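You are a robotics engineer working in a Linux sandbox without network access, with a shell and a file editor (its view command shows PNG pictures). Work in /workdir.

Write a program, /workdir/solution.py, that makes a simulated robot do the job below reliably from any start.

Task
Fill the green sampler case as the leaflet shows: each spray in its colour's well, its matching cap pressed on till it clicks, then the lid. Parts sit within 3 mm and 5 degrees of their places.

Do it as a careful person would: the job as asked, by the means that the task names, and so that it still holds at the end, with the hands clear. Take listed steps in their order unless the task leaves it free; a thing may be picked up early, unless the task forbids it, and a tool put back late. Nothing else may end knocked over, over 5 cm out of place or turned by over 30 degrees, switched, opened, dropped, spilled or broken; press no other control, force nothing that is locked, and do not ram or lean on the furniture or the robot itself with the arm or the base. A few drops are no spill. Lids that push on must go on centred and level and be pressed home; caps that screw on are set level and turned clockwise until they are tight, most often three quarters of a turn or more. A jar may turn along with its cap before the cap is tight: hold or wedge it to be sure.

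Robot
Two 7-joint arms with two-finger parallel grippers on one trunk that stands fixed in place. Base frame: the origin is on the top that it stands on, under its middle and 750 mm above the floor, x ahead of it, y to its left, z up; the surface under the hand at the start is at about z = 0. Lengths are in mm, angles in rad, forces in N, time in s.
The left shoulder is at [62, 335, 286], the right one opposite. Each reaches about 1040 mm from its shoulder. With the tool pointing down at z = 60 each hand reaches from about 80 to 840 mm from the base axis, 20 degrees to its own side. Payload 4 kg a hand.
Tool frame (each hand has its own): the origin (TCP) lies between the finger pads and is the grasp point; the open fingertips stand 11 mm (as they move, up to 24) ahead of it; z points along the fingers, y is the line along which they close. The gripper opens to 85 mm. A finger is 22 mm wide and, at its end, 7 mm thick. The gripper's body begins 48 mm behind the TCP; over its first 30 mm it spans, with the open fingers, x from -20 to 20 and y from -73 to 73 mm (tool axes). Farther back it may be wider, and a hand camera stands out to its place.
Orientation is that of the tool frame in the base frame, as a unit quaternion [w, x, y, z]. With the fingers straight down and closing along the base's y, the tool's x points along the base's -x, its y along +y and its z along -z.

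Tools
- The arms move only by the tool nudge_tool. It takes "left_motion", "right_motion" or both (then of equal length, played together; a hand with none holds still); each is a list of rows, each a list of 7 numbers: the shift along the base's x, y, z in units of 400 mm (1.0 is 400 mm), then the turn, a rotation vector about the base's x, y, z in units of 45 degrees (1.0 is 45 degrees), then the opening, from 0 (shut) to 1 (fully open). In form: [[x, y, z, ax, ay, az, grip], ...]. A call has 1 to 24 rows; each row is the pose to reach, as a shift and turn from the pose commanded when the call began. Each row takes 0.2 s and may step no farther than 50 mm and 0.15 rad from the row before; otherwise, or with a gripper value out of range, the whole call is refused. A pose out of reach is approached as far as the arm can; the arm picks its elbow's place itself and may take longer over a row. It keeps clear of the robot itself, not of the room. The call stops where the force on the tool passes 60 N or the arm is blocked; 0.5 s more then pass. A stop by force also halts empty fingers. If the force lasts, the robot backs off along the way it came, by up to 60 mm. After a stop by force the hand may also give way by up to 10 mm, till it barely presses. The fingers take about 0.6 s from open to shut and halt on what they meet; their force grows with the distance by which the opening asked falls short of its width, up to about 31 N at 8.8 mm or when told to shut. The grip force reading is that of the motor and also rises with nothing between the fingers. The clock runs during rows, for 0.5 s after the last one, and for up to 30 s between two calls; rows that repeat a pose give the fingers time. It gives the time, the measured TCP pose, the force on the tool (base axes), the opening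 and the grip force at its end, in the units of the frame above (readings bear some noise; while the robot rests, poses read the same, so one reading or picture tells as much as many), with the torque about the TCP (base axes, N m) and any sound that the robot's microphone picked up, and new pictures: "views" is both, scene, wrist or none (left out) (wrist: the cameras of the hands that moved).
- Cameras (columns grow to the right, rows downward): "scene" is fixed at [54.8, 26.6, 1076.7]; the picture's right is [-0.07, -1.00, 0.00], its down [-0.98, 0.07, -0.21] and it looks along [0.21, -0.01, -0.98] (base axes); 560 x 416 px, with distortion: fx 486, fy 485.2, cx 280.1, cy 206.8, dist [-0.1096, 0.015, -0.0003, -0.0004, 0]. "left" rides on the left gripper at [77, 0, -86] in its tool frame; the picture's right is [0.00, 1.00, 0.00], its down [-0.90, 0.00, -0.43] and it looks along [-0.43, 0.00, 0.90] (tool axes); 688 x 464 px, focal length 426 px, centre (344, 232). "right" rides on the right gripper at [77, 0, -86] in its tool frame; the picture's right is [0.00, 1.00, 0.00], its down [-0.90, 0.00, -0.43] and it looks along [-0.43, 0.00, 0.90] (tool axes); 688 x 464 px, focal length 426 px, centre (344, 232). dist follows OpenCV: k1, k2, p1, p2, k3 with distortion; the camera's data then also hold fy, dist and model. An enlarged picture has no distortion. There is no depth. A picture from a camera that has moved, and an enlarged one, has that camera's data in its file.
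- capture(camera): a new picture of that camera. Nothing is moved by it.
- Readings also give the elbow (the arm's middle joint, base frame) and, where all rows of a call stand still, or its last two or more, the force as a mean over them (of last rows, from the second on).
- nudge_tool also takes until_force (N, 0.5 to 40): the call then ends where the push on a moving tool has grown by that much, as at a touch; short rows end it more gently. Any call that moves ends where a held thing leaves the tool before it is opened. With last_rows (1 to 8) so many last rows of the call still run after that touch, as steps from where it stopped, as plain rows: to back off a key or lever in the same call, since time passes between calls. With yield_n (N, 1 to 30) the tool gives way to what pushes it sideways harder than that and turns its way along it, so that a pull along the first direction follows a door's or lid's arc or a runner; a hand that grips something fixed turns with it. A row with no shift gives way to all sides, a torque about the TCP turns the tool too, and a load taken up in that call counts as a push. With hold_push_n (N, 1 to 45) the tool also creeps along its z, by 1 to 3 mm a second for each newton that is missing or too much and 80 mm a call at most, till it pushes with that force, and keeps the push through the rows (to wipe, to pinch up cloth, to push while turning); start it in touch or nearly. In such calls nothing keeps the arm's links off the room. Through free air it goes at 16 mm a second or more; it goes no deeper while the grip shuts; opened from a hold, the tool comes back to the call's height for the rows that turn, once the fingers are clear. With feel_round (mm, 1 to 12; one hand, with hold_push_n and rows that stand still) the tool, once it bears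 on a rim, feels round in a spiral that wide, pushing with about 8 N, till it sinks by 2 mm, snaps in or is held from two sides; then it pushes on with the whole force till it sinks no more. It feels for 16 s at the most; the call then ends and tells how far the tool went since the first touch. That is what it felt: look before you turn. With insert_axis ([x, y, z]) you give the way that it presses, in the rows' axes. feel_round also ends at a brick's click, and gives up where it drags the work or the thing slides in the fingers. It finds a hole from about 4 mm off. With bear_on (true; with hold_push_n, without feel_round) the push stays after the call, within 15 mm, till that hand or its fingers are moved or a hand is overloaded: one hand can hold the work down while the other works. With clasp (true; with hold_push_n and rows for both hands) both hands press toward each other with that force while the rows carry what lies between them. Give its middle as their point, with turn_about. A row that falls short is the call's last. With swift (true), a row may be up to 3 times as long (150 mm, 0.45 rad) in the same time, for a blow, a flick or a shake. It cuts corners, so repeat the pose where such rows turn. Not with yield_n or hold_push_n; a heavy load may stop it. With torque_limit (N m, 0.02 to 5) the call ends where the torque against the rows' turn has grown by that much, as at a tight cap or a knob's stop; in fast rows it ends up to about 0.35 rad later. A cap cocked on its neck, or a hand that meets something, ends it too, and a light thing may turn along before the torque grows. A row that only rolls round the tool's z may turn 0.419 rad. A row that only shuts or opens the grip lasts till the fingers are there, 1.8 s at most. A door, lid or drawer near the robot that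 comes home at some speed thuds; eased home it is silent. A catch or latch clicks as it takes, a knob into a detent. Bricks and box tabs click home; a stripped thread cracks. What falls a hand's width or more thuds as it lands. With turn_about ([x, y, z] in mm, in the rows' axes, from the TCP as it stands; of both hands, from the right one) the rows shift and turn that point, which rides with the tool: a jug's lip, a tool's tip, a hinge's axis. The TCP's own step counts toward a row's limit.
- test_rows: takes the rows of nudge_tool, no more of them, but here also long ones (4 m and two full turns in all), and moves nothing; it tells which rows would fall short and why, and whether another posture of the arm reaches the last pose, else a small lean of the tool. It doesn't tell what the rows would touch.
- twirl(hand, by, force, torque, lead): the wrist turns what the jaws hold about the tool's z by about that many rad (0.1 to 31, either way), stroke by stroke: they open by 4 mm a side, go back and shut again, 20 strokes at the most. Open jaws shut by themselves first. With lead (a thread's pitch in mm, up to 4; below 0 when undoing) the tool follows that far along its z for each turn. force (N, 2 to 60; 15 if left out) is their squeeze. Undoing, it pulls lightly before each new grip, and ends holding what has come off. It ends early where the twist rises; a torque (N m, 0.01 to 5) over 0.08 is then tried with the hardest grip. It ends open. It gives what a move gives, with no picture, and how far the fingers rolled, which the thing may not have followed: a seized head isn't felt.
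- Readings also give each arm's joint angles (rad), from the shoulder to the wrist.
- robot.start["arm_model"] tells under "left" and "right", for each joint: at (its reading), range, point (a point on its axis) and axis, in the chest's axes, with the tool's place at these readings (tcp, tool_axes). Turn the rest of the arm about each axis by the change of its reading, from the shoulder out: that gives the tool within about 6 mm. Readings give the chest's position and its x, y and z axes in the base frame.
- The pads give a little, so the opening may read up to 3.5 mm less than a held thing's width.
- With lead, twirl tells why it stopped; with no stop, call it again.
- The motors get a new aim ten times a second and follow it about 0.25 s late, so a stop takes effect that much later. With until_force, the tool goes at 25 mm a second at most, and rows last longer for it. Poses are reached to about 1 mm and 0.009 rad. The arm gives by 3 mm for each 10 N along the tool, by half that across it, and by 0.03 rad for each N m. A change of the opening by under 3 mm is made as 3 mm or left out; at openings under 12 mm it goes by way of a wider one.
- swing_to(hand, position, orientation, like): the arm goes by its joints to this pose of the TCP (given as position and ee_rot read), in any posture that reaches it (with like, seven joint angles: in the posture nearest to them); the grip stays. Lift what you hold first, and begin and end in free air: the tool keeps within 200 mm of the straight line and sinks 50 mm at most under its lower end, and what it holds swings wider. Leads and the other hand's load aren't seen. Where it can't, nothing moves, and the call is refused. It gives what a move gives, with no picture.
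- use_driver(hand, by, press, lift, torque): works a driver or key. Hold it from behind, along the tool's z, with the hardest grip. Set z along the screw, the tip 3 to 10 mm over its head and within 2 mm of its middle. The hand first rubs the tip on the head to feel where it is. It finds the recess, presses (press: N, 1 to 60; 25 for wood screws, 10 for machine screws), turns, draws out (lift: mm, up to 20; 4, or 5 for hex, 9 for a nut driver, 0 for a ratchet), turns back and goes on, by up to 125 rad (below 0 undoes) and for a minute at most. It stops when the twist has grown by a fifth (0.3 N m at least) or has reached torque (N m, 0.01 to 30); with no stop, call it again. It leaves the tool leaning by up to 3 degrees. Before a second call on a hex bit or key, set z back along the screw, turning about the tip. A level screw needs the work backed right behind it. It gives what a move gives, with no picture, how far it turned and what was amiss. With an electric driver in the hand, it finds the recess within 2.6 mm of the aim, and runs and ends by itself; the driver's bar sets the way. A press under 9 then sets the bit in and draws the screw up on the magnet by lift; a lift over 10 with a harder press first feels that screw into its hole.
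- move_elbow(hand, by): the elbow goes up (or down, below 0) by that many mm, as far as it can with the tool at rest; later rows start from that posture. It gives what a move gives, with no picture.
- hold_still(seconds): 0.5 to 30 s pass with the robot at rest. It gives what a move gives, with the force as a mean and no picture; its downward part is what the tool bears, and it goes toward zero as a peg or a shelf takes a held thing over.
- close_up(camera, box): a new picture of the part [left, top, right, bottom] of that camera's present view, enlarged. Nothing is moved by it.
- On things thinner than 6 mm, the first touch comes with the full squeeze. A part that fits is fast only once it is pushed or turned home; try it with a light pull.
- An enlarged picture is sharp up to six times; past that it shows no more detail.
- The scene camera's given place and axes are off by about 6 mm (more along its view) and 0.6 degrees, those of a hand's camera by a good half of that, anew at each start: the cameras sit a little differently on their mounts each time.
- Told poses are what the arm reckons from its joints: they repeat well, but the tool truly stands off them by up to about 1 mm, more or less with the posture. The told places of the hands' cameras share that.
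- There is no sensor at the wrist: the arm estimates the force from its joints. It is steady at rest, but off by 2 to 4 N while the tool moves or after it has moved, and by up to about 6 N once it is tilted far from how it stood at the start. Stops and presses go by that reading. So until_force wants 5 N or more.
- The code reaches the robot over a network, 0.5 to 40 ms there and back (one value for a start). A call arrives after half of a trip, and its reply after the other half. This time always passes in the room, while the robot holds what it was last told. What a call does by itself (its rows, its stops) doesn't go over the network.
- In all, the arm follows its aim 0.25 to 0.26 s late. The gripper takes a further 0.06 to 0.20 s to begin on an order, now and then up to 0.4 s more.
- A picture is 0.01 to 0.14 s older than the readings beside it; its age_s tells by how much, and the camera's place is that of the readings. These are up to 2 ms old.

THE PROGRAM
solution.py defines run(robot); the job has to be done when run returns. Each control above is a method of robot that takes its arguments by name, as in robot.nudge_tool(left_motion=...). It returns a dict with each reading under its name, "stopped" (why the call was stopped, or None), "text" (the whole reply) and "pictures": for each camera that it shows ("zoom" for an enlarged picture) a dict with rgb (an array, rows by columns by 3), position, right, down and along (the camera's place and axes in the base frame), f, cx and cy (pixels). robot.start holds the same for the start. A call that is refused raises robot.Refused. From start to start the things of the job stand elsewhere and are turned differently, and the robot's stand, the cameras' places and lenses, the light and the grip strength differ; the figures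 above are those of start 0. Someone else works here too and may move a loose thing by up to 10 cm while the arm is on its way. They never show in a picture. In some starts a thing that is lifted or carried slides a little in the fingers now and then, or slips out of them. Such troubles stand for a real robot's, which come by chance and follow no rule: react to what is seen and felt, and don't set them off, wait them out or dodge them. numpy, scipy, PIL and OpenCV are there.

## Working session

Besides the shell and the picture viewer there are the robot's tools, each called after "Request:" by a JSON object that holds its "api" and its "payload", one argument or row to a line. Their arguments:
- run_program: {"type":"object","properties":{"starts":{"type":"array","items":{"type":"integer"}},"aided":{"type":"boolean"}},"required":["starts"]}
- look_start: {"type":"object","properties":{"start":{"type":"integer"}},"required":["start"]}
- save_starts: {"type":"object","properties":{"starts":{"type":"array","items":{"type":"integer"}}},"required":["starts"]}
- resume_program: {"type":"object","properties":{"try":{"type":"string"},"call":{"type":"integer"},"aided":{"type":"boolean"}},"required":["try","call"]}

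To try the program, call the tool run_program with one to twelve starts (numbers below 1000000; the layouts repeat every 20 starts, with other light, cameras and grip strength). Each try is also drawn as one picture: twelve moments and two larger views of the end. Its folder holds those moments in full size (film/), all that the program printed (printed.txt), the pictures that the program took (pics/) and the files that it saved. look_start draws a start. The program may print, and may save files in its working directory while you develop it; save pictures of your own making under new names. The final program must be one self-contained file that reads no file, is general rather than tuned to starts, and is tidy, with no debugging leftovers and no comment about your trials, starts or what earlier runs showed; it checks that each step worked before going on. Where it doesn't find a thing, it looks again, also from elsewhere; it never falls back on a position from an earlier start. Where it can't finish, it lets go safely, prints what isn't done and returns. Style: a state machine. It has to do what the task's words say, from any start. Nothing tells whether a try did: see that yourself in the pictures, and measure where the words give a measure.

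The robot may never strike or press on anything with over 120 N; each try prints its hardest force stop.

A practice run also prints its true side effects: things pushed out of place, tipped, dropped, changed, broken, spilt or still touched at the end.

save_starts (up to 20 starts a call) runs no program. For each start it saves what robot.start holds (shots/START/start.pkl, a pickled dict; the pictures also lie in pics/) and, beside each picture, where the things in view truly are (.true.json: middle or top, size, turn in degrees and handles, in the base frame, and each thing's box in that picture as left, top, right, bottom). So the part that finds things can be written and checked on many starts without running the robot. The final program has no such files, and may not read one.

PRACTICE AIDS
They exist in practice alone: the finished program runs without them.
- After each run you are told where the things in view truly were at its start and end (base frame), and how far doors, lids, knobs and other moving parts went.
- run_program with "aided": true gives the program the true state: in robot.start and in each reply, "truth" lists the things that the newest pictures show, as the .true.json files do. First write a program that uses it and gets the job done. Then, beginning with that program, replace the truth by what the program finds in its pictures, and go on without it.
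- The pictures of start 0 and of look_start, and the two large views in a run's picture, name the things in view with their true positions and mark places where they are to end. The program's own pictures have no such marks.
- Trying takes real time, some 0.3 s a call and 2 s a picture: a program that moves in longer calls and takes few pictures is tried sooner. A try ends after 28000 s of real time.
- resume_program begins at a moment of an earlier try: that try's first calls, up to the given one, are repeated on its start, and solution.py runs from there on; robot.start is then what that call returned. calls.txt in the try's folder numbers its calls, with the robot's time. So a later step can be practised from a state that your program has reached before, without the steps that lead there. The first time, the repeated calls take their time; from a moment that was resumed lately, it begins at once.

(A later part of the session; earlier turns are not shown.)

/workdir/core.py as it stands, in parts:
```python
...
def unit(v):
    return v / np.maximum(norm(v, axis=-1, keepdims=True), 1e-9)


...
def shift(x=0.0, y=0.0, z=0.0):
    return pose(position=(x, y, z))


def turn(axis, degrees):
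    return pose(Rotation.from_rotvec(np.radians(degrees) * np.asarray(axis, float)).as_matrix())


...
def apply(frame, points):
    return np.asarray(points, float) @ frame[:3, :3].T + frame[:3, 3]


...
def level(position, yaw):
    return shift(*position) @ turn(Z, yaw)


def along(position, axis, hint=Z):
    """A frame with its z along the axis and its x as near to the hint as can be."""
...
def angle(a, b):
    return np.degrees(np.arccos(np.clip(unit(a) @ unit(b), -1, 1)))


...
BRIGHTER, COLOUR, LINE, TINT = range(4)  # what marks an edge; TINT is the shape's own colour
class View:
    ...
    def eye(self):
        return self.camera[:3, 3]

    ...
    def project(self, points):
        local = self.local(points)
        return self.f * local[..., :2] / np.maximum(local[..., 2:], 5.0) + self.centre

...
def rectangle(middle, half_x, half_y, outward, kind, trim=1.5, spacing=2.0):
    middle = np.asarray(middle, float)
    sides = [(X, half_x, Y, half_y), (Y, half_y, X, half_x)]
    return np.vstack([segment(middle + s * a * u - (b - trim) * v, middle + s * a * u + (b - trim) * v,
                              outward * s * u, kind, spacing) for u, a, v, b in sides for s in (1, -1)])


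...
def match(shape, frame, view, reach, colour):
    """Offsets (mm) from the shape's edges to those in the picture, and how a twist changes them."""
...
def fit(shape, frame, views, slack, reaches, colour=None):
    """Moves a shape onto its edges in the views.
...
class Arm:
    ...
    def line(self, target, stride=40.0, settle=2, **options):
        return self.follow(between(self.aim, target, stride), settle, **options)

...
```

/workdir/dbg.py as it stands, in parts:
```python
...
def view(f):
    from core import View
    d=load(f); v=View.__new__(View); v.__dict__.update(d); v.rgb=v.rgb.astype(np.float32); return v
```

```bash
cd /workdir && cat src/e_arm.py x_meas.py dbg.py mont.py
```

```text
# --------------------------------------------------------------------------- the arms


class Trouble(Exception):
    """A step did not go as planned; the job takes stock and tries again."""


class Kinematics:
    """A shoulder-elbow-wrist model of one arm, for choosing postures and checking ways."""

    def __init__(self, model, chest, outward):
        points = np.array(model["point"] + [model["tcp"]], float)
        axes, tool = unit(np.array(model["axis"], float)), np.array(model["tool_axes"], float).T
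        for i, at in enumerate(model["at"]):
            back = Rotation.from_rotvec(-at * axes[i]).as_matrix()
            points[i + 1:] = (points[i + 1:] - points[i]) @ back.T + points[i]
            axes[i + 1:], tool = axes[i + 1:] @ back.T, back @ tool
        self.shoulder = points[1] + chest
        self.lengths = np.diff(points[[1, 3, 5, 7], 2])
        self.signs, self.tool = np.sign(axes.sum(1)), tool
        self.limits = np.array(model["range"], float)
        self.swivels = np.radians(outward * np.arange(-40, 70.1, 2.0))
        self.liked = np.radians(outward * 15)

    def forward(self, joints):
        """The elbow, the wrist and the tool's pose."""
        frame, places = shift(*self.shoulder), []
        for i, value in enumerate(np.degrees(joints * self.signs)):
            frame = frame @ turn(Y if i % 2 else Z, value)
            if i in (2, 4, 6):
                frame = frame @ shift(z=self.lengths[i // 2 - 1])
                places.append(frame[:3, 3])
        return places[0], places[1], frame @ pose(self.tool)

    @staticmethod
    def euler(m):
        first, last = np.arctan2(m[:, 1, 2], m[:, 0, 2]), np.arctan2(m[:, 2, 1], -m[:, 2, 0])
        bend = np.arccos(np.clip(m[:, 2, 2], -1, 1))
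        return np.c_[first, bend, last], np.c_[first - np.copysign(np.pi, first), -bend, last - np.copysign(np.pi, last)]

    def solutions(self, target):
        """Joint angles for a pose over all elbow places, and how awkward each is."""
        upper, fore, hand = self.lengths
        reach = target[:3, 3] - hand * target[:3, 2] - self.shoulder
        span = norm(reach)
        bend = (span ** 2 - upper ** 2 - fore ** 2) / (2 * upper * fore)
        if abs(bend) >= 1:
            return np.zeros((1, 7)), np.array([np.inf])
        way = reach / span
        up = unit(Z - way * way[2])
        out = (span ** 2 + upper ** 2 - fore ** 2) / (2 * span)
        elbows = out * way + np.sqrt(upper ** 2 - out ** 2) * (
            np.outer(np.cos(self.swivels), up) + np.outer(np.sin(self.swivels), np.cross(up, way)))
        z_upper, z_fore = elbows / upper, (reach - elbows) / fore
        hinge = unit(np.cross(z_upper, z_fore))
        upper_axes, fore_axes = (np.stack([np.cross(hinge, z), hinge, z], 2) for z in (z_upper, z_fore))
        wrist_axes = fore_axes.transpose(0, 2, 1) @ target[:3, :3] @ self.tool.T
        joints = np.vstack([np.c_[a, np.full(len(a), np.arccos(bend)), b]
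                            for a in self.euler(upper_axes) for b in self.euler(wrist_axes)]) * self.signs
        return joints, self.awkward(joints) + np.tile(np.abs(self.swivels - self.liked), 4)

    def awkward(self, joints):
        spare = np.minimum(joints - self.limits[:, 0], self.limits[:, 1] - joints)
        spare = spare - (0.25, 0.25, 0.25, 0.08, 0.25, 0.15, 0.25)
        cost = 4 * np.maximum(0.25 - spare, 0).sum(-1) + 3 * np.maximum(0.4 - np.abs(joints[..., 5]), 0)
        return np.where(spare.min(-1) > 0, cost, np.inf)

    def posture(self, target, near=None):
        """The most comfortable joint angles for a pose, and their cost (inf if there are none)."""
        joints, cost = self.solutions(target)
        cost = cost + 0.5 * (joints[:, 1] < 0) + 0.5 * (joints[:, 5] < 0)
        if near is not None:
            cost = cost + 0.15 * np.abs(joints - near).max(1)
        best = np.argmin(cost)
        return joints[best], cost[best]

    def trace(self, joints, frames):
        """The postures that the arm passes when it follows these poses, or None if it can't."""
        passed = []
        for frame in frames:
            options, cost = self.solutions(frame)
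            best = np.argmin(norm(options - joints, axis=1))
            if not np.isfinite(cost[best]) or np.abs(options[best] - joints).max() > 0.5:
                return None
            joints = options[best]
            passed.append(joints)
        return passed

    def link_balls(self, joints):
        elbow, wrist, _ = self.forward(joints)
        points = np.vstack([np.linspace(self.shoulder, elbow, 8)[3:], np.linspace(elbow, wrist, 7)[1:]])
        return np.c_[points, np.full(len(points), 52.0)]


def between(start, end, stride=40.0, degrees=7.0):
    """Poses in even steps after the start, up to the end."""
    way, spin = end[:3, 3] - start[:3, 3], rotvec(end[:3, :3] @ start[:3, :3].T)
    count = max(1, int(np.ceil(max(norm(way) / stride, np.degrees(norm(spin)) / degrees))))
    return [pose(Rotation.from_rotvec(spin * s).as_matrix() @ start[:3, :3], start[:3, 3] + way * s)
            for s in np.arange(1, count + 1) / count]


def through(waypoints, **pace):
    return [frame for a, b in zip(waypoints, waypoints[1:]) for frame in between(a, b, **pace)]


def raised(frame, z):
    return moved(frame, Z * max(0.0, z - frame[2, 3]))


class Link:
    """The robot and its latest readings."""

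    def __init__(self, robot):
        self.robot, self.readings = robot, dict(robot.start)

    def call(self, control, **arguments):
        try:
            reply = getattr(self.robot, control)(**arguments)
        except self.robot.Refused as refusal:
            raise Trouble(f"{control} was refused: {refusal}") from None
        self.readings.update(reply)
        return reply


class Arm:
    """One arm: its moves, its fingers and its camera."""

    def __init__(self, link, name):
        self.link, self.name = link, name
        self.side = 1 if name == "left" else -1
        start = link.robot.start
        self.model = Kinematics(start["arm_model"][name], np.array(start["chest position"]), self.side)
        self.aim, self.opening = self.pose, OPEN
        self.mount = self.told_mount = NOMINAL_MOUNT
        self.load = []  # what the fingers hold, as solids in the tool frame

    def reading(self, key):
        return np.array(self.link.readings[f"{self.name}_{key}"], float)

    @property
    def pose(self):
        return pose(Rotation.from_quat(np.roll(self.reading("ee_rot"), -1)).as_matrix(), self.reading("position"))

    @property
    def joints(self):
        return self.reading("joint angles")

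    @property
    def gap(self):
        return float(self.reading("finger_gap"))

    def solids(self):
        """The arm as it stands, for the other one to keep clear of."""
        elbow, wrist, _ = self.model.forward(self.joints)
        links = [(self.model.shoulder, elbow, 104), (elbow, wrist, 104), (wrist, self.pose[:3, 3], 190)]
        return [Solid(along((a + b) / 2, b - a), (d, d, norm(b - a) + 80), True) for a, b, d in links]

    # ---- moves

    def follow(self, frames, settle=0, free=True, **options):
        """Plays poses as rows. After a free move the aim is drawn toward what the arm reads."""
        frames = list(frames) + [frames[-1]] * settle
        while frames:
            batch, frames = frames[:24], frames[24:]
            rows = [[*((f[:3, 3] - self.aim[:3, 3]) / 400), *(rotvec(f[:3, :3] @ self.aim[:3, :3].T) / (np.pi / 4)),
                     self.opening / OPEN] for f in batch]
            reply = self.link.call("nudge_tool", **{self.name + "_motion": np.array(rows).tolist()}, **options)
            self.aim = batch[-1]
            off = inv(self.aim) @ self.pose
            short = free and (norm(off[:3, 3]) > 4 or norm(rotvec(off[:3, :3])) > 0.04)
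            if reply["stopped"] or short:
                self.aim = self.pose
                if free:
                    raise Trouble(f"the {self.name} arm stopped short ({reply['stopped'] or 'out of reach'})")
                return reply
        if free and settle:
            self.aim = self.aim @ twist(0.3 * np.r_[off[:3, 3], rotvec(off[:3, :3])])
        return reply

    def line(self, target, stride=40.0, settle=2, **options):
        return self.follow(between(self.aim, target, stride), settle, **options)

    def set_opening(self, opening, rows=1):
        self.opening = float(np.clip(opening, 0, OPEN))
        return self.follow([self.aim] * rows, free=False)

    def swing(self, target, joints):
        reply = self.link.call("swing_to", hand=self.name, position=target[:3, 3].tolist(), like=joints.tolist(),
                               orientation=np.roll(Rotation.from_matrix(target[:3, :3]).as_quat(), 1).tolist())
        self.aim = target
        if reply["stopped"] or norm(self.pose[:3, 3] - target[:3, 3]) > 4:
            self.aim = self.pose
            raise Trouble(f"the {self.name} arm's swing stopped short ({reply['stopped']})")

    def balls(self):
        return np.vstack([hand_balls(self.gap)] + [solid.balls() for solid in self.load])

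    def keeps_clear(self, frames, postures, solids, margin):
        """Whether a way keeps the margin; near its ends, as much as the ends do."""
        gaps = clearance(self.balls(), frames, solids)
        places = np.array(frames)[:, :3, 3]
        needed = np.full(len(frames), float(margin))
        for end in (0, -1):
            needed = np.minimum(needed, gaps[end] - 0.5 + 0.2 * norm(places - places[end], axis=1))
        links = np.vstack([self.model.link_balls(joints) for joints in postures[::2]])
        return np.all(gaps >= needed) and clearance(links, np.eye(4), solids)[0] > 5

    def straight_way(self, waypoints, solids, joints):
        """The posture at the end of a way by rows, or None if it is not free."""
        postures = self.model.trace(joints, through(waypoints, stride=25, degrees=6))
        fine = [waypoints[0]] + through(waypoints, stride=12, degrees=4)
        return postures[-1] if postures and self.keeps_clear(fine, postures, solids, 14) else None

    def travel(self, target, solids):
        """Takes the tool to a pose by the lowest way that keeps clear of the solids."""
        start, kin = self.aim, self.model
        best = kin.posture(target)[1]
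        if not np.isfinite(best):
            raise Trouble(f"a pose is out of the {self.name} arm's reach")
        for height in (0, 130, 180, 240, 320):
            a, b = raised(start, height), raised(target, height)
            for way in self.routes(start, a, b, target):
                end = self.straight_way(way, solids, self.joints)
                if end is not None:
                    options, cost = kin.solutions(target)
                    if cost[np.argmin(norm(options - end, axis=1))] < best + 0.6:
                        return self.follow(through(way), settle=3)
        for height in (180, 260, 340, 420):
            a, b = raised(start, height), raised(target, height)
            for a, b in ((a, b), (self.drawn_in(a), self.drawn_in(b))):
                if self.swing_way(start, a, b, target, solids):
                    return None
        raise Trouble(f"the {self.name} arm finds no free way")

    @staticmethod
    def routes(start, a, b, target):
        """The way over a and b that turns the short way round, then the one that rolls the long way."""
        yield [start, a, b, target]
        spin = rotvec(b[:3, :3] @ a[:3, :3].T)
        if abs(spin[2]) > 1.5:
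            middle = pose(Rotation.from_rotvec(spin / 2).as_matrix() @ a[:3, :3], (a[:3, 3] + b[:3, 3]) / 2)
            yield [start, a, middle @ turn(Z, 180), b, target]

    def drawn_in(self, frame):
        """The same pose, over the open middle of this arm's side."""
        return pose(frame[:3, :3], (320, 230 * self.side, frame[2, 3]))

    def swing_way(self, start, a, b, target, solids):
        """Goes by rows to a, by the joints to b and by rows to the target, if all that is free."""
        kin = self.model
        first, last = [start, raised(start, a[2, 3]), a], [b, raised(target, b[2, 3]), target]
        at_a = self.joints if np.allclose(start, a) else self.straight_way(first, solids, self.joints)
        at_b = self.straight_way(last[::-1], solids, kin.posture(target, self.joints)[0])
        if at_a is None or at_b is None:
            return False
        postures = np.linspace(at_a, at_b, 3 + int(np.abs(at_a - at_b).max() / 0.06))
        frames = np.array([kin.forward(joints)[2] for joints in postures])
        chord = np.linspace(a[:3, 3], b[:3, 3], len(frames))
        if (norm(frames[:, :3, 3] - chord, axis=1).max() > 180 or frames[:, 2, 3].min() < chord[:, 2].min() - 40
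                or clearance(self.balls(), frames, solids).min() < 35 or not self.keeps_clear(frames, postures, solids, 0)):
            return False
        if not np.allclose(start, a):
            self.follow(through(first))
        self.swing(b, at_b)
        self.follow(through(last), settle=3)
        return True

    # ---- the camera

    def look(self, at=None, span=None):
        """A picture; with a point and a span (mm), an enlarged one of that much around the point."""
        box = None
        if at is not None:
            camera = self.pose @ self.mount
            local = apply(inv(camera), at)
            whole = self.link.robot.start["pictures"][self.name]
            size = np.array(whole["rgb"].shape[1::-1], float)
            half = size / 2 * max(whole["f"] * span / max(local[2], 1) / size[1], 1 / 6)
            if local[2] > 30 and half[1] < size[1] / 2:
                middle = np.clip(whole["f"] * local[:2] / local[2] + size / 2, half, size - half)
                box = np.r_[middle - half, middle + half].tolist()
        if box:
            picture = self.link.call("close_up", camera=self.name, box=box)["pictures"]["zoom"]
        else:
            picture = self.link.call("capture", camera=self.name)["pictures"][self.name]
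        view = View(picture, self.told_mount, self.mount)
        self.hide_fingers(view)
        return view

    def hide_fingers(self, view):
        in_tool = view.from_tool()
        for hull in hand_hulls(self.gap):
            view.hidden |= in_tool.outline(hull)
        view.hidden = cv2.dilate(view.hidden, np.ones((3, 3), np.uint8), iterations=int(1 + view.f / 426))

import pickle
def run(robot):
    np.set_printoptions(precision=2,suppress=True,linewidth=150)
    link=Link(robot); A={h:Arm(link,h) for h in ('left','right')}
    world=[TABLE]+FIXTURES+[Solid(level(t['centre'],t['yaw']),t['size']) for t in robot.start['truth']]
    for h,a in A.items():
        a.line(raised(a.aim,340)); a.mount=calibrate([a.look(),View(robot.start['pictures'][h],NOMINAL_MOUNT,NOMINAL_MOUNT)])
    def sol(a): return world+[s for b in A.values() if b is not a for s in b.solids()]
    def look(h,t,dist,yaw,pitch,span,name):
        a=A[h]; R=turn(Z,yaw)@turn(Y,25.5-pitch)@DOWN; cam=R@a.mount; T=moved(R,np.array(t)-cam[:3,2]*dist-cam[:3,3])
        t0=link.readings['time']
        try: a.travel(T,sol(a))
        except Trouble as e: print(name,e); return
        v=a.look(t,span); pickle.dump(dict(vars(v),rgb=v.rgb.astype(np.uint8)),open(name+'.pkl','wb')); cv2.imwrite(name+'.png',v.rgb[...,::-1]); print(name,round(link.readings['time']-t0,1),a.joints)
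    A['right'].travel(level((330,-480,330),180)@DOWN,sol(A['right']))
    look('left',[469,359,55],230,140,0,130,'ins')
    look('left',[469,359,20],280,140+180,55,130,'ins2')
    look('left',[500,400,20],280,-60,55,60,'ins3')
    look('left',[275,250,45],230,-20,45,90,'spr')
    look('left',[275,346,45],250,-90-30,75,80,'spr1')
    look('left',[275,346,65],250,-90-30,80,30,'spr2')
    look('left',[284,73,41],220,108,0,130,'case')
    look('left',[330,88,30],220,18,40,60,'case2')
    a=A['left']; a.travel(level((400,200,60),150)@DOWN,sol(a))
    for g in (0,17,43,85):
        a.set_opening(g,4); a.line(level((400,200,9+fingertip(g)+5),150)@DOWN)
        r=a.line(moved(a.aim,-12*Z),stride=1,settle=0,free=False,until_force=6); print(g,a.gap,'tip',a.pose[2,3]-9,fingertip(g),a.reading('force'),r['stopped']); a.line(moved(a.aim,20*Z)); 
    a.travel(level((330,480,330),180)@DOWN,sol(a))
    look('right',[417,-188,79],230,180,0,130,'lid')
    look('right',[417,-188,50],280,150,35,130,'lid2')
    look('right',[175,-137,9],200,104,0,30,'cap')
    look('right',[175,-137,9],200,104,55,30,'cap2')
    look('right',[175,-137,9],200,104+180,55,30,'cap3')
import pickle,cv2,numpy as np
def load(f): return pickle.load(open(f,'rb'))
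def draw(view,items,k=1,gamma=1.0):
    "items: (shape, frame, bgr)"
    from core import apply,inv
    im=(255*(view.rgb[...,::-1]/255)**gamma).astype(np.uint8)
    im[view.hidden>0]=(im[view.hidden>0]*0.6+np.array([60,0,60])).astype(np.uint8)
    im=cv2.resize(im,None,fx=k,fy=k,interpolation=cv2.INTER_CUBIC)
    for shape,T,col in items:
        e=shape(apply(inv(T),view.eye)); 
        for u,v in (view.project(apply(T,e[:,:3]))+.5)*k-.5:
            if abs(u)<1e4 and abs(v)<1e4: cv2.circle(im,(int(round(u*16)),int(round(v*16))),12,col,-1,cv2.LINE_AA,4)
    return im
def tile(ims,cols,out):
    h=max(i.shape[0] for i in ims); w=max(i.shape[1] for i in ims)
    ims=[cv2.copyMakeBorder(i,0,h-i.shape[0],0,w-i.shape[1],0) for i in ims]
    while len(ims)%cols: ims.append(ims[0]*0)
    cv2.imwrite(out,np.vstack([np.hstack(ims[i:i+cols]) for i in range(0,len(ims),cols)]))
def view(f):
    from core import View
    d=load(f); v=View.__new__(View); v.__dict__.update(d); v.rgb=v.rgb.astype(np.float32); return v
import sys,cv2,numpy as np
out,cols,sc=sys.argv[1],int(sys.argv[2]),float(sys.argv[3]); fs=sys.argv[4:]
ims=[]
for f in fs:
    im=cv2.imread(f); 
    im=cv2.resize(im,(int(688*sc),int(464*sc)),interpolation=cv2.INTER_AREA)
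    cv2.putText(im,'/'.join(f.split('/')[-3:])[-34:],(3,14),0,0.45,(0,255,255),1); ims.append(im)
while len(ims)%cols: ims.append(ims[0]*0)
cv2.imwrite(out,np.vstack([np.hstack(ims[i:i+cols]) for i in range(0,len(ims),cols)]))
```

```bash
cd /workdir && ls runs/008_start0 runs/003_start0 shots/0 shots/0/pics && cat shots/0/pics/*scene*.true.json | head -c 3500; cat runs/008_start0/printed.txt; python3 mont.py my/m.png 2 1.0 runs/008_start0/{ins,ins2,lid,lid2,case,case2}.png
```

```text
runs/003_start0:
c1.pkl
c1.png
c2.pkl
c2.png
c3.pkl
c3.png
calls.txt
film
film.png
i1.pkl
i1.png
i2.pkl
i2.png
i3.pkl
i3.png
k1.pkl
k1.png
k2.pkl
k2.png
k3.pkl
k3.png
k4.pkl
k4.png
l1.pkl
l1.png
l2.pkl
l2.png
l3.pkl
l3.png
pics
printed.txt
s1.pkl
s1.png
s2.pkl
s2.png
solution.py

runs/008_start0:
calls.txt
case2.pkl
case2.png
film
film.png
ins.pkl
ins.png
ins2.pkl
ins2.png
ins3.pkl
ins3.png
lid.pkl
lid.png
lid2.pkl
lid2.png
pics
printed.txt
solution.py
spr1.pkl
spr1.png
spr2.pkl
spr2.png

shots/0:
pics
start.pkl

shots/0/pics:
000_left.json
000_left.png
000_left.true.json
000_right.json
000_right.png
000_right.true.json
000_scene.json
000_scene.png
000_scene.true.json
{"time_s": 0.0, "things": [{"name": "sampler case", "centre": [284.0, 73.0, 25.0], "size": [178.0, 50.0, 32.0], "yaw": -162.0, "tilt": 0, "foot_top_z": [9.0, 41.0], "box": [231, 162, 283, 247]}, {"name": "foam insert", "centre": [469.0, 359.0, 32.0], "size": [171.0, 43.0, 46.0], "yaw": -129.0, "tilt": 7, "foot_top_z": [0.0, 63.0], "box": [100, 106, 164, 164]}, {"name": "sampler lid", "centre": [417.0, -188.0, 44.0], "size": [178.0, 50.0, 70.0], "yaw": -90.0, "tilt": 0, "foot_top_z": [9.0, 79.0], "box": [328, 116, 415, 155]}, {"name": "yellow sample spray", "centre": [275.0, 202.0, 44.0], "size": [16.0, 16.0, 70.0], "yaw": -90.0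, "tilt": 0, "foot_top_z": [9.0, 79.0], "box": [192, 205, 203, 217]}, {"name": "pink sample spray", "centre": [274.0, 346.0, 44.0], "size": [16.0, 16.0, 70.0], "yaw": -90.0, "tilt": 0, "foot_top_z": [9.0, 79.0], "box": [124, 211, 138, 222]}, {"name": "purple sample spray", "centre": [275.0, 154.0, 44.0], "size": [16.0, 16.0, 70.0], "yaw": -90.0, "tilt": 0, "foot_top_z": [9.0, 79.0], "box": [215, 203, 225, 215]}, {"name": "blue sample spray", "centre": [274.0, 298.0, 44.0], "size": [16.0, 16.0, 70.0], "yaw": -90.0, "tilt": 0, "foot_top_z": [9.0, 79.0], "box": [147, 209, 159, 220]}, {"name": "orange sample spray", "centre": [275.0, 250.0, 44.0], "size": [16.0, 16.0, 70.0], "yaw": -90.0, "tilt": 0, "foot_top_z": [9.0, 79.0], "box": [169, 208, 181, 219]}, {"name": "yellow spray cap", "centre": [361.0, -80.0, 18.0], "size": [17.0, 17.0, 22.0], "yaw": -169.0, "tilt": 90, "foot_top_z": [9.0, 26.0], "box": [317, 162, 329, 172]}, {"name": "pink spray cap", "centre": [226.0, -283.0, 18.0], "size": [17.0, 17.0, 22.0], "yaw": 167.0, "tilt": 90, "foot_top_z": [9.0, 26.0], "box": [414, 214, 426, 224]}, {"name": "purple spray cap", "centre": [175.0, -137.0, 8.0], "size": [17.0, 17.0, 22.0], "yaw": -166.0, "tilt": 90, "foot_top_z": [-2.0, 19.0], "box": [351, 243, 363, 253]}, {"name": "blue spray cap", "centre": [364.0, -289.0, 18.0], "size": [17.0, 17.0, 22.0], "yaw": -174.0, "tilt": 90, "foot_top_z": [9.0, 26.0], "box": [408, 155, 420, 164]}, {"name": "orange spray cap", "centre": [177.0, -55.0, 9.0], "size": [17.0, 17.0, 22.0], "yaw": 172.0, "tilt": 90, "foot_top_z": [0.0, 17.0], "box": [315, 245, 323, 255]}, {"name": "sampler leaflet", "centre": [622.0, 0.0, 133.0], "size": [420.0, 193.0, 265.0], "yaw": -87.0, "tilt": 0, "foot_top_z": [0.0, 265.0], "box": [163, -11, 374, 115]}, {"name":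 "sampler kit board", "centre": [333.0, 46.0, 11.0], "size": [680.0, 265.0, 21.0], "yaw": -90.0, "tilt": 0, "foot_top_z": [0.0, 21.0], "box": [118, 124, 425, 254]}]}[ WARN:0@22.372] global loadsave.cpp:1063 imwrite_ Unsupported depth image for selected encoder is fallbacked to CV_8U.
ins 8.5 [-0.35  0.25  0.13  2.18 -0.75  0.68  1.77]
ins2 7.3 [-0.3   0.33  0.61  2.32 -1.01  0.87 -0.74]
ins3 2.2 [-0.41  0.58  0.55  1.86 -0.84  1.19 -0.68]
spr a pose is out of the left arm's reach
spr1 3.4 [-0.5   0.87  0.32  1.61 -0.41  1.59 -0.03]
spr2 5.3 [-0.86  0.94 -0.27  1.51 -0.15  1.59 -0.38]
case a pose is out of the left arm's reach
case2 12.7 [ 0.46  0.42 -0.77  2.16  0.77  0.82  1.06]
0 0.0 tip 23.9 24.414553782256583 [-0.7  0.   1.7] stopped in row 9 (left hand): the force on the tool changed by as much as was asked; the commanded pose now lies on the row's line, as far along as the tool got
17 16.8 tip 24.299999999999997 24.534352434274012 [ 0.  -0.5  0.7] stopped in row 10 (left hand): the force on the tool changed by as much as was asked; the commanded pose now lies on the row's line, as far along as the tool got
43 42.8 tip 21.9 22.358831726069976 [ 0.6 -0.2  1.7] stopped in row 9 (left hand): the force on the tool changed by as much as was asked; the commanded pose now lies on the row's line, as far along as the tool got
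85 85.3 tip 10.899999999999999 11.461171601720528 [-0.4 -1.   2. ] stopped in row 9 (left hand): the force on the tool changed by as much as was asked; the commanded pose now lies on the row's line, as far along as the tool got
lid 4.0 [-0.01  0.11 -0.7   2.31  0.75  0.51 -1.29]
lid2 3.0 [-0.22  0.56 -0.63  1.58  0.21  1.21 -0.96]
cap the right arm finds no free way
cap2 a pose is out of the right arm's reach
cap3 the right arm finds no free way[ WARN:0@0.077] global loadsave.cpp:275 findDecoder imread_('runs/008_start0/case.png'): can't open/read file: check file path/integrity
Traceback (most recent call last):
  File "/workdir/mont.py", line 6, in <module>
    im=cv2.resize(im,(int(688*sc),int(464*sc)),interpolation=cv2.INTER_AREA)
cv2.error: OpenCV(4.12.0) /io/opencv/modules/imgproc/src/resize.cpp:4208: error: (-215:Assertion failed) !ssize.empty() in function 'resize'
```

View /workdir/my/m.png

```text
The path /workdir/my/m.png does not exist. Please provide a valid path.
```

View /workdir/start0/pics/000_scene.png

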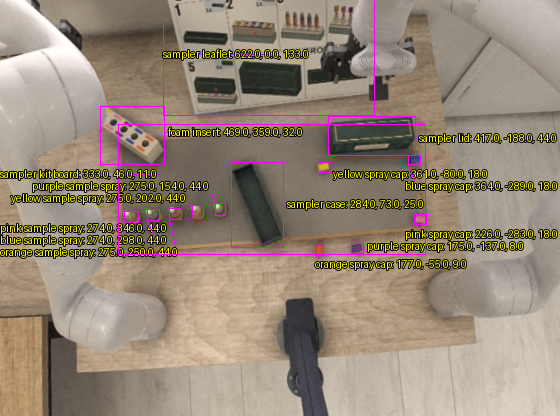

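```bash
cd /workdir && python3 mont.py my/m.png 2 1.0 runs/008_start0/{ins,ins2,lid,lid2,spr1,case2}.png
```

```text
(no output)
```

View /workdir/my/m.png

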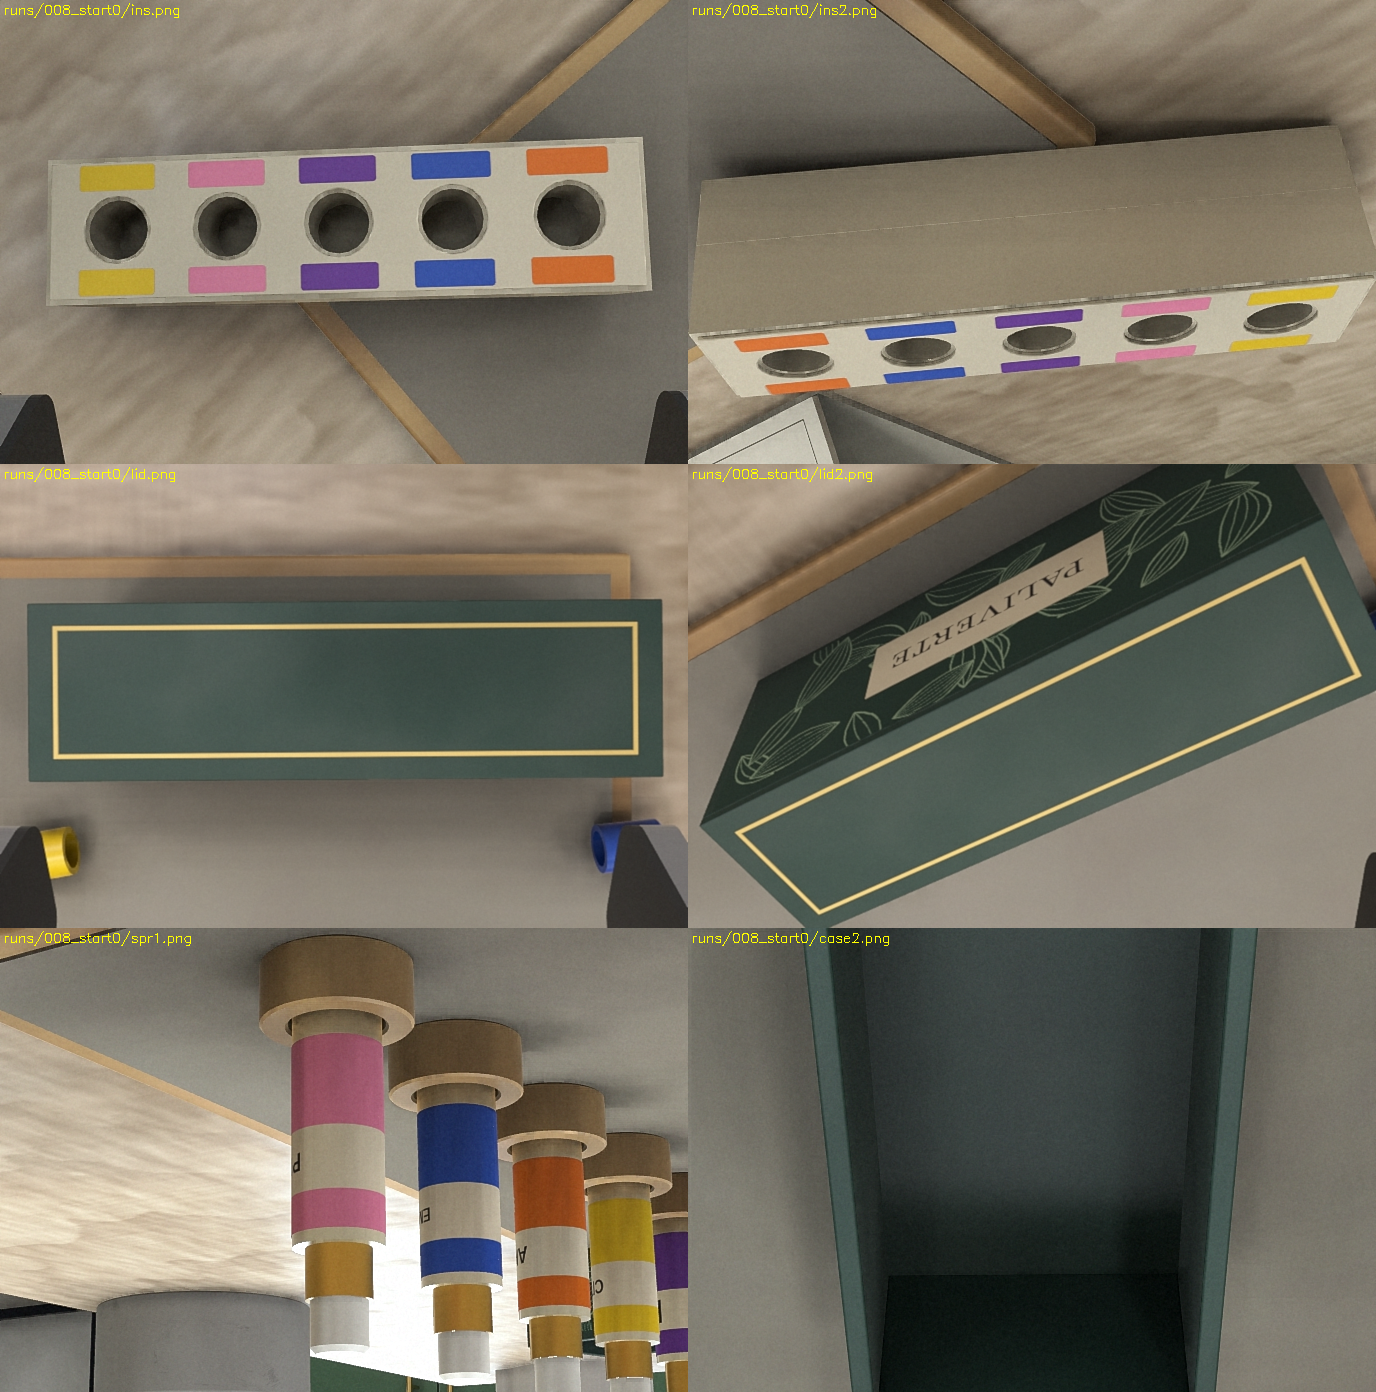

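```bash
cd /workdir && cat > t_dims.py <<'E'
from core import *
import dbg
np.set_printoptions(precision=2,suppress=True,linewidth=150)
def rect(v,T,xr,yr,k):
    xs=np.arange(xr[0],xr[1],1/k); ys=np.arange(yr[1],yr[0],-1/k)
    P=np.stack(np.broadcast_arrays(xs[None,:],ys[:,None],0.),-1)
    px=v.project(apply(T,P)).astype(np.float32)
    return cv2.remap(v.rgb,px,None,cv2.INTER_CUBIC)[...,::-1].clip(0,255).astype(np.uint8)
if __name__=='__main__':
    vs=[dbg.view(f'runs/008_start0/{n}.pkl') for n in ('ins','ins2','ins3')]
    shape=lambda eye: rectangle((0,0,23),85.5,21.5,1,COLOUR)
    T0=level((469,359,32),-129)
    best=None
    for t in (7,-7):
        T,sh,n=fit(shape,T0@turn(Y,t),vs[:1],(3,3,.1,2,2,2),(5,3,2,1,1)); print(t,sh,n,T[:3,3])
        if best is None or sh>best[1]: best=(T,sh)
    T=best[0]
    ims=[rect(v,T@shift(z=23),(-95,95),(-30,30),7) for v in vs[:2]]
    cv2.imwrite('my/m.png',np.vstack(ims))
E
python3 t_dims.py; cp runs/008_start0/ins3.png my/i3.png
```

```text
7 0.46153846153846156 208 [468.7  356.22  31.71]
-7 0.6682692307692307 208 [470.18 358.09  31.98]
```

View /workdir/my/m.png

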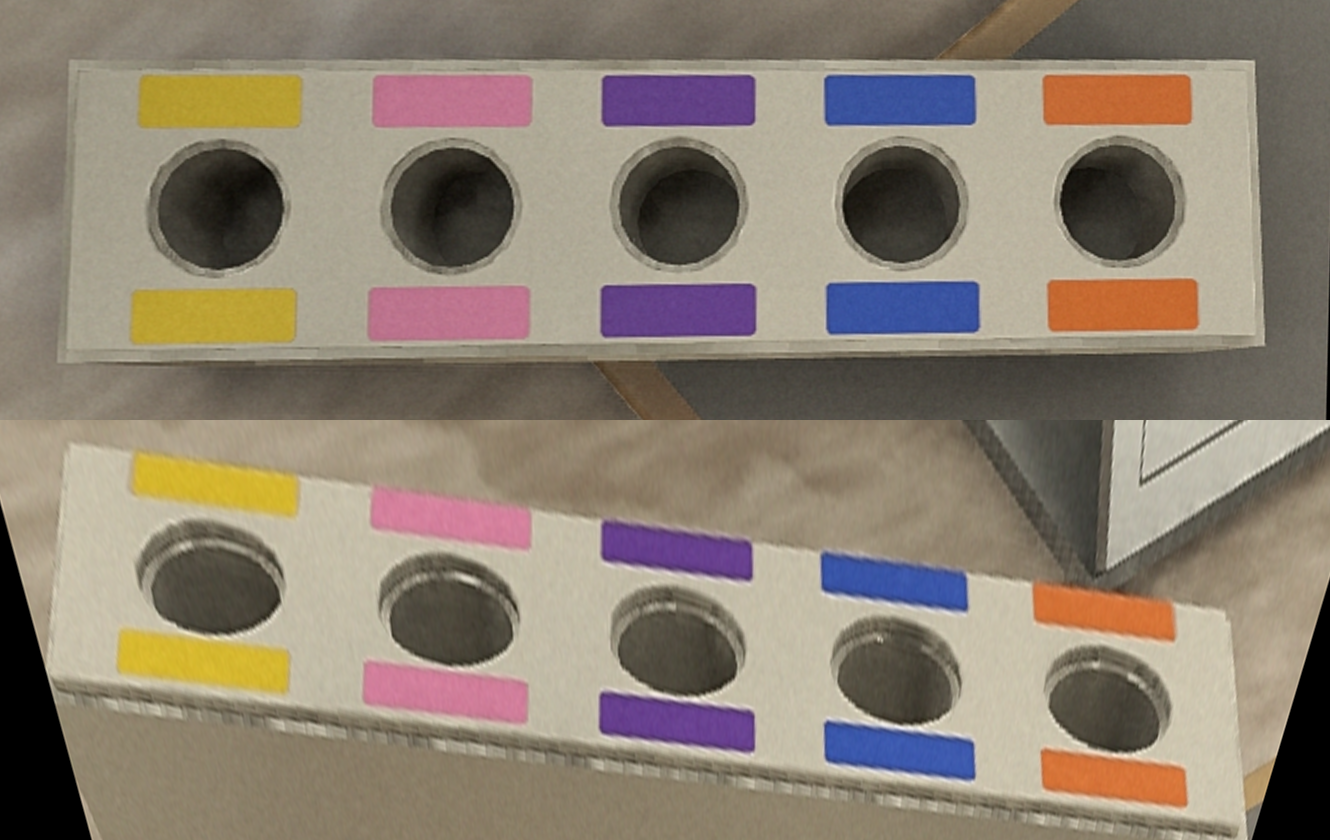

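View /workdir/runs/008_start0/ins3.png

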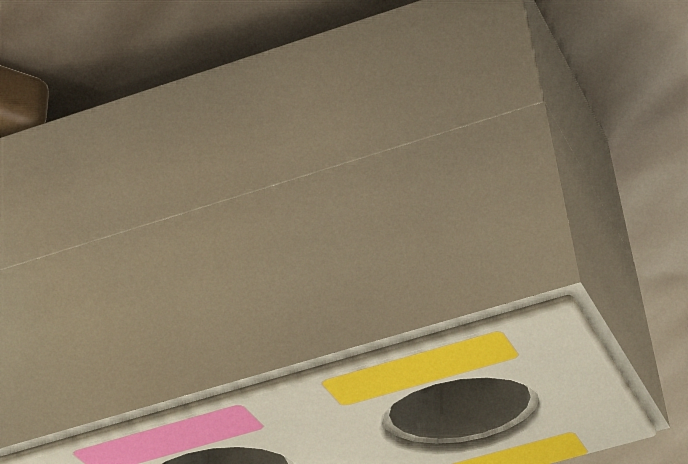

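```bash
cd /workdir && cat > t_dims2.py <<'E'
from t_dims import *
from scipy.optimize import least_squares
vs=[dbg.view(f'runs/008_start0/{n}.pkl') for n in ('ins','ins2','ins3')]
def marks(p,w,h,y):
    return lambda eye: np.vstack([rectangle((i*p,s*y,23),w/2,h/2,1,COLOUR,trim=1.2,spacing=1.5) for i in range(-2,3) for s in (1,-1)])
T0=level((469,359,32),-129)
res=[]
for a in range(0,360,30):
    ax=(np.cos(np.radians(a)),np.sin(np.radians(a)),0)
    T,sh,n=fit(marks(32,22,7.4,15),T0@turn(ax,7),vs,(3,3,3,3,3,3),(4,3,2,1,1)); res.append((sh,a,T))
res.sort(key=lambda r:-r[0]); print([(round(r[0],2),r[1]) for r in res]); T=res[0][2]
def cost(p):
    T2,sh,n=fit(marks(*p),T,vs,(3,3,3,3,3,3),(1,1))
    d=np.vstack([match(marks(*p),T2,v,1,None) for v in vs]); return np.mean(np.minimum(np.abs(d[:,6]),.4)),T2
p=np.array([32,22,7.4,15.])
for st in (.5,.2,.1,.05):
    for it in range(3):
        for i in range(4):
            c=[cost(p+np.eye(4)[i]*st*s)[0] for s in (-1,0,1)]; p=p+np.eye(4)[i]*st*(np.argmin(c)-1); T=cost(p)[1]
print(p,cost(p)[0],T,angle(T[:3,2],Z))
ims=[rect(v,T@shift(z=23),(-95,95),(-30,30),7) for v in vs[:2]]
ims.append(rect(vs[1],T@shift(y=-21.5)@turn(X,90),(-95,95),(-30,30),7))
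for im in ims:
    for x in range(-90,91,10): cv2.line(im,(int((x+95)*7),0),(int((x+95)*7),8),(0,0,255))
    for y in range(-25,26,5): cv2.line(im,(0,int((30-y)*7)),(14,int((30-y)*7)),(0,0,255))
cv2.imwrite('my/m.png',np.vstack(ims))
import pickle; pickle.dump(T,open('my/Tins.pkl','wb'))
E
python3 t_dims2.py
```

```text
[(0.92, 240), (0.92, 270), (0.91, 210), (0.51, 180), (0.43, 150), (0.38, 330), (0.37, 300), (0.36, 120), (0.34, 90), (0.26, 0), (0.22, 30), (0.16, 60)]
[32.05 22.1   7.45 15.15] 0.07408092710293078 [[ -0.62   0.77   0.13 469.02]
 [ -0.78  -0.63   0.   359.02]
 [  0.08  -0.1    0.99  31.28]
 [  0.     0.     0.     1.  ]] 7.428082907461612
```

View /workdir/my/m.png

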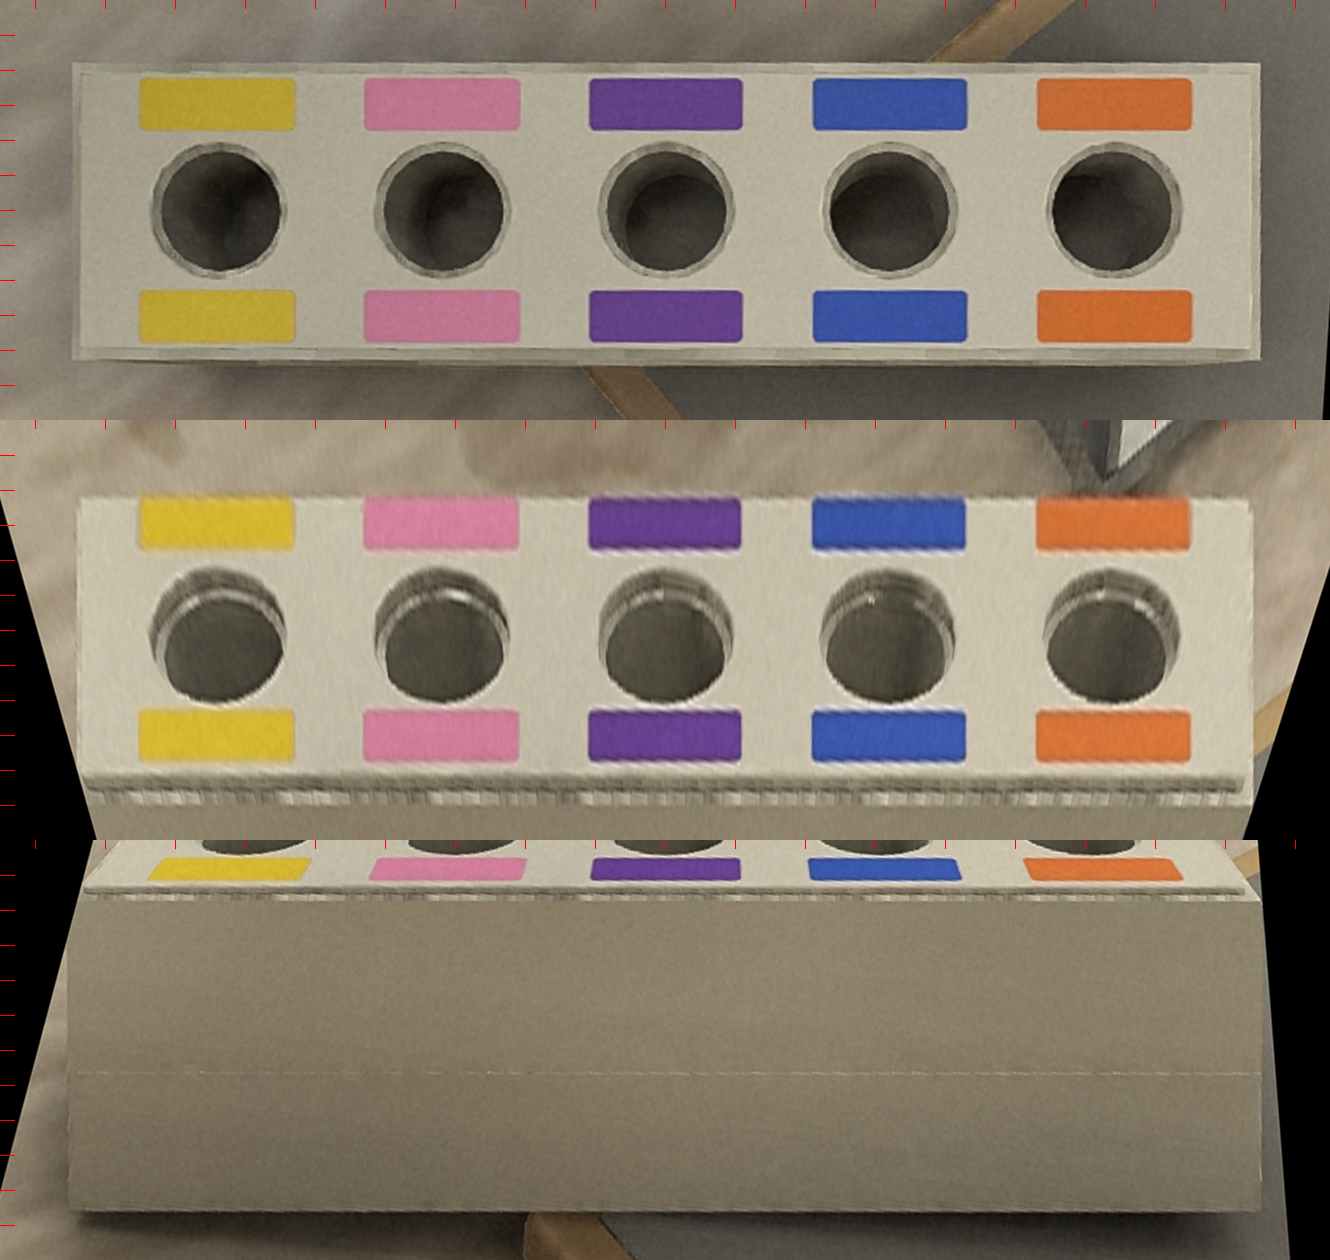

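```bash
cd /workdir && cat > t_dims3.py <<'E'
from t_dims import *
vs=[dbg.view(f'runs/008_start0/{n}.pkl') for n in ('lid','lid2')]
def sh(a,b): return lambda eye: rectangle((0,0,35),a,b,1,LINE)
def sh2(a,b): return lambda eye: np.vstack([rectangle((0,0,35),a+.7,b+.7,-1,BRIGHTER),rectangle((0,0,35),a-.7,b-.7,1*1,BRIGHTER)*[1,1,1,1,1,1,1,1,1,1]])
T,s,n=fit(sh(82,18),level((417,-188,44),-90),vs,(3,3,3,1,1,3),(3,2,1,1)); print(T,s,n)
ims=[rect(v,T@shift(z=35),(-95,95),(-30,30),7) for v in vs]
for im in ims:
    for x in range(-90,91,10): cv2.line(im,(int((x+95)*7),0),(int((x+95)*7),8),(0,0,255))
g=ims[0].mean(2)
def edges(p,k,o):
    d=np.gradient(cv2.GaussianBlur(p[None],(7,1),1.5)[0]); idx=[i for i in range(1,len(d)-1) if abs(d[i])>3 and abs(d[i])>=abs(d[i-1]) and abs(d[i])>abs(d[i+1])]
    return [(round(i/k+o,2),int(d[i])) for i in idx]
print(edges(g[150:270].mean(0),7,-95)); print(edges(g[:,400:900].mean(1),7,-30))
v=dbg.view('runs/008_start0/spr1.pkl'); v2=dbg.view('runs/008_start0/spr2.pkl')
out=[]
for w in (v,v2):
    F=along((274,346,9),Z,unit(w.eye-(274,346,9)))  # x towards camera
    P=F@turn(Z,90)@turn(X,90)
    im=rect(w,P,(-18,18),(-6,76),10)
    for z in range(0,76,5): cv2.line(im,(0,int((76-z)*10)),(14+10*(z%10==0),int((76-z)*10)),(0,0,255))
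    out.append(im); print(w.eye)
cv2.imwrite('my/m.png',np.vstack(ims)); cv2.imwrite('my/m2.png',np.hstack(out))
E
python3 t_dims3.py; python3 mont.py my/m3.png 2 1.0 runs/003_start0/k{1,2,3,4}.png
```

```text
[[   0.      1.     -0.01  418.15]
 [  -1.      0.      0.   -187.41]
 [   0.      0.01    1.     44.77]
 [   0.      0.      0.      1.  ]] 0.875 384
[(-88.14, -8), (-81.14, 24), (-79.86, -22), (80.71, 20), (82.14, -22), (89.0, 15)]
[(-18.57, 22), (-17.29, -23), (17.14, 24), (18.57, -24)]
[396.21 556.4  110.08]
[397.96 559.84 109.37]
```

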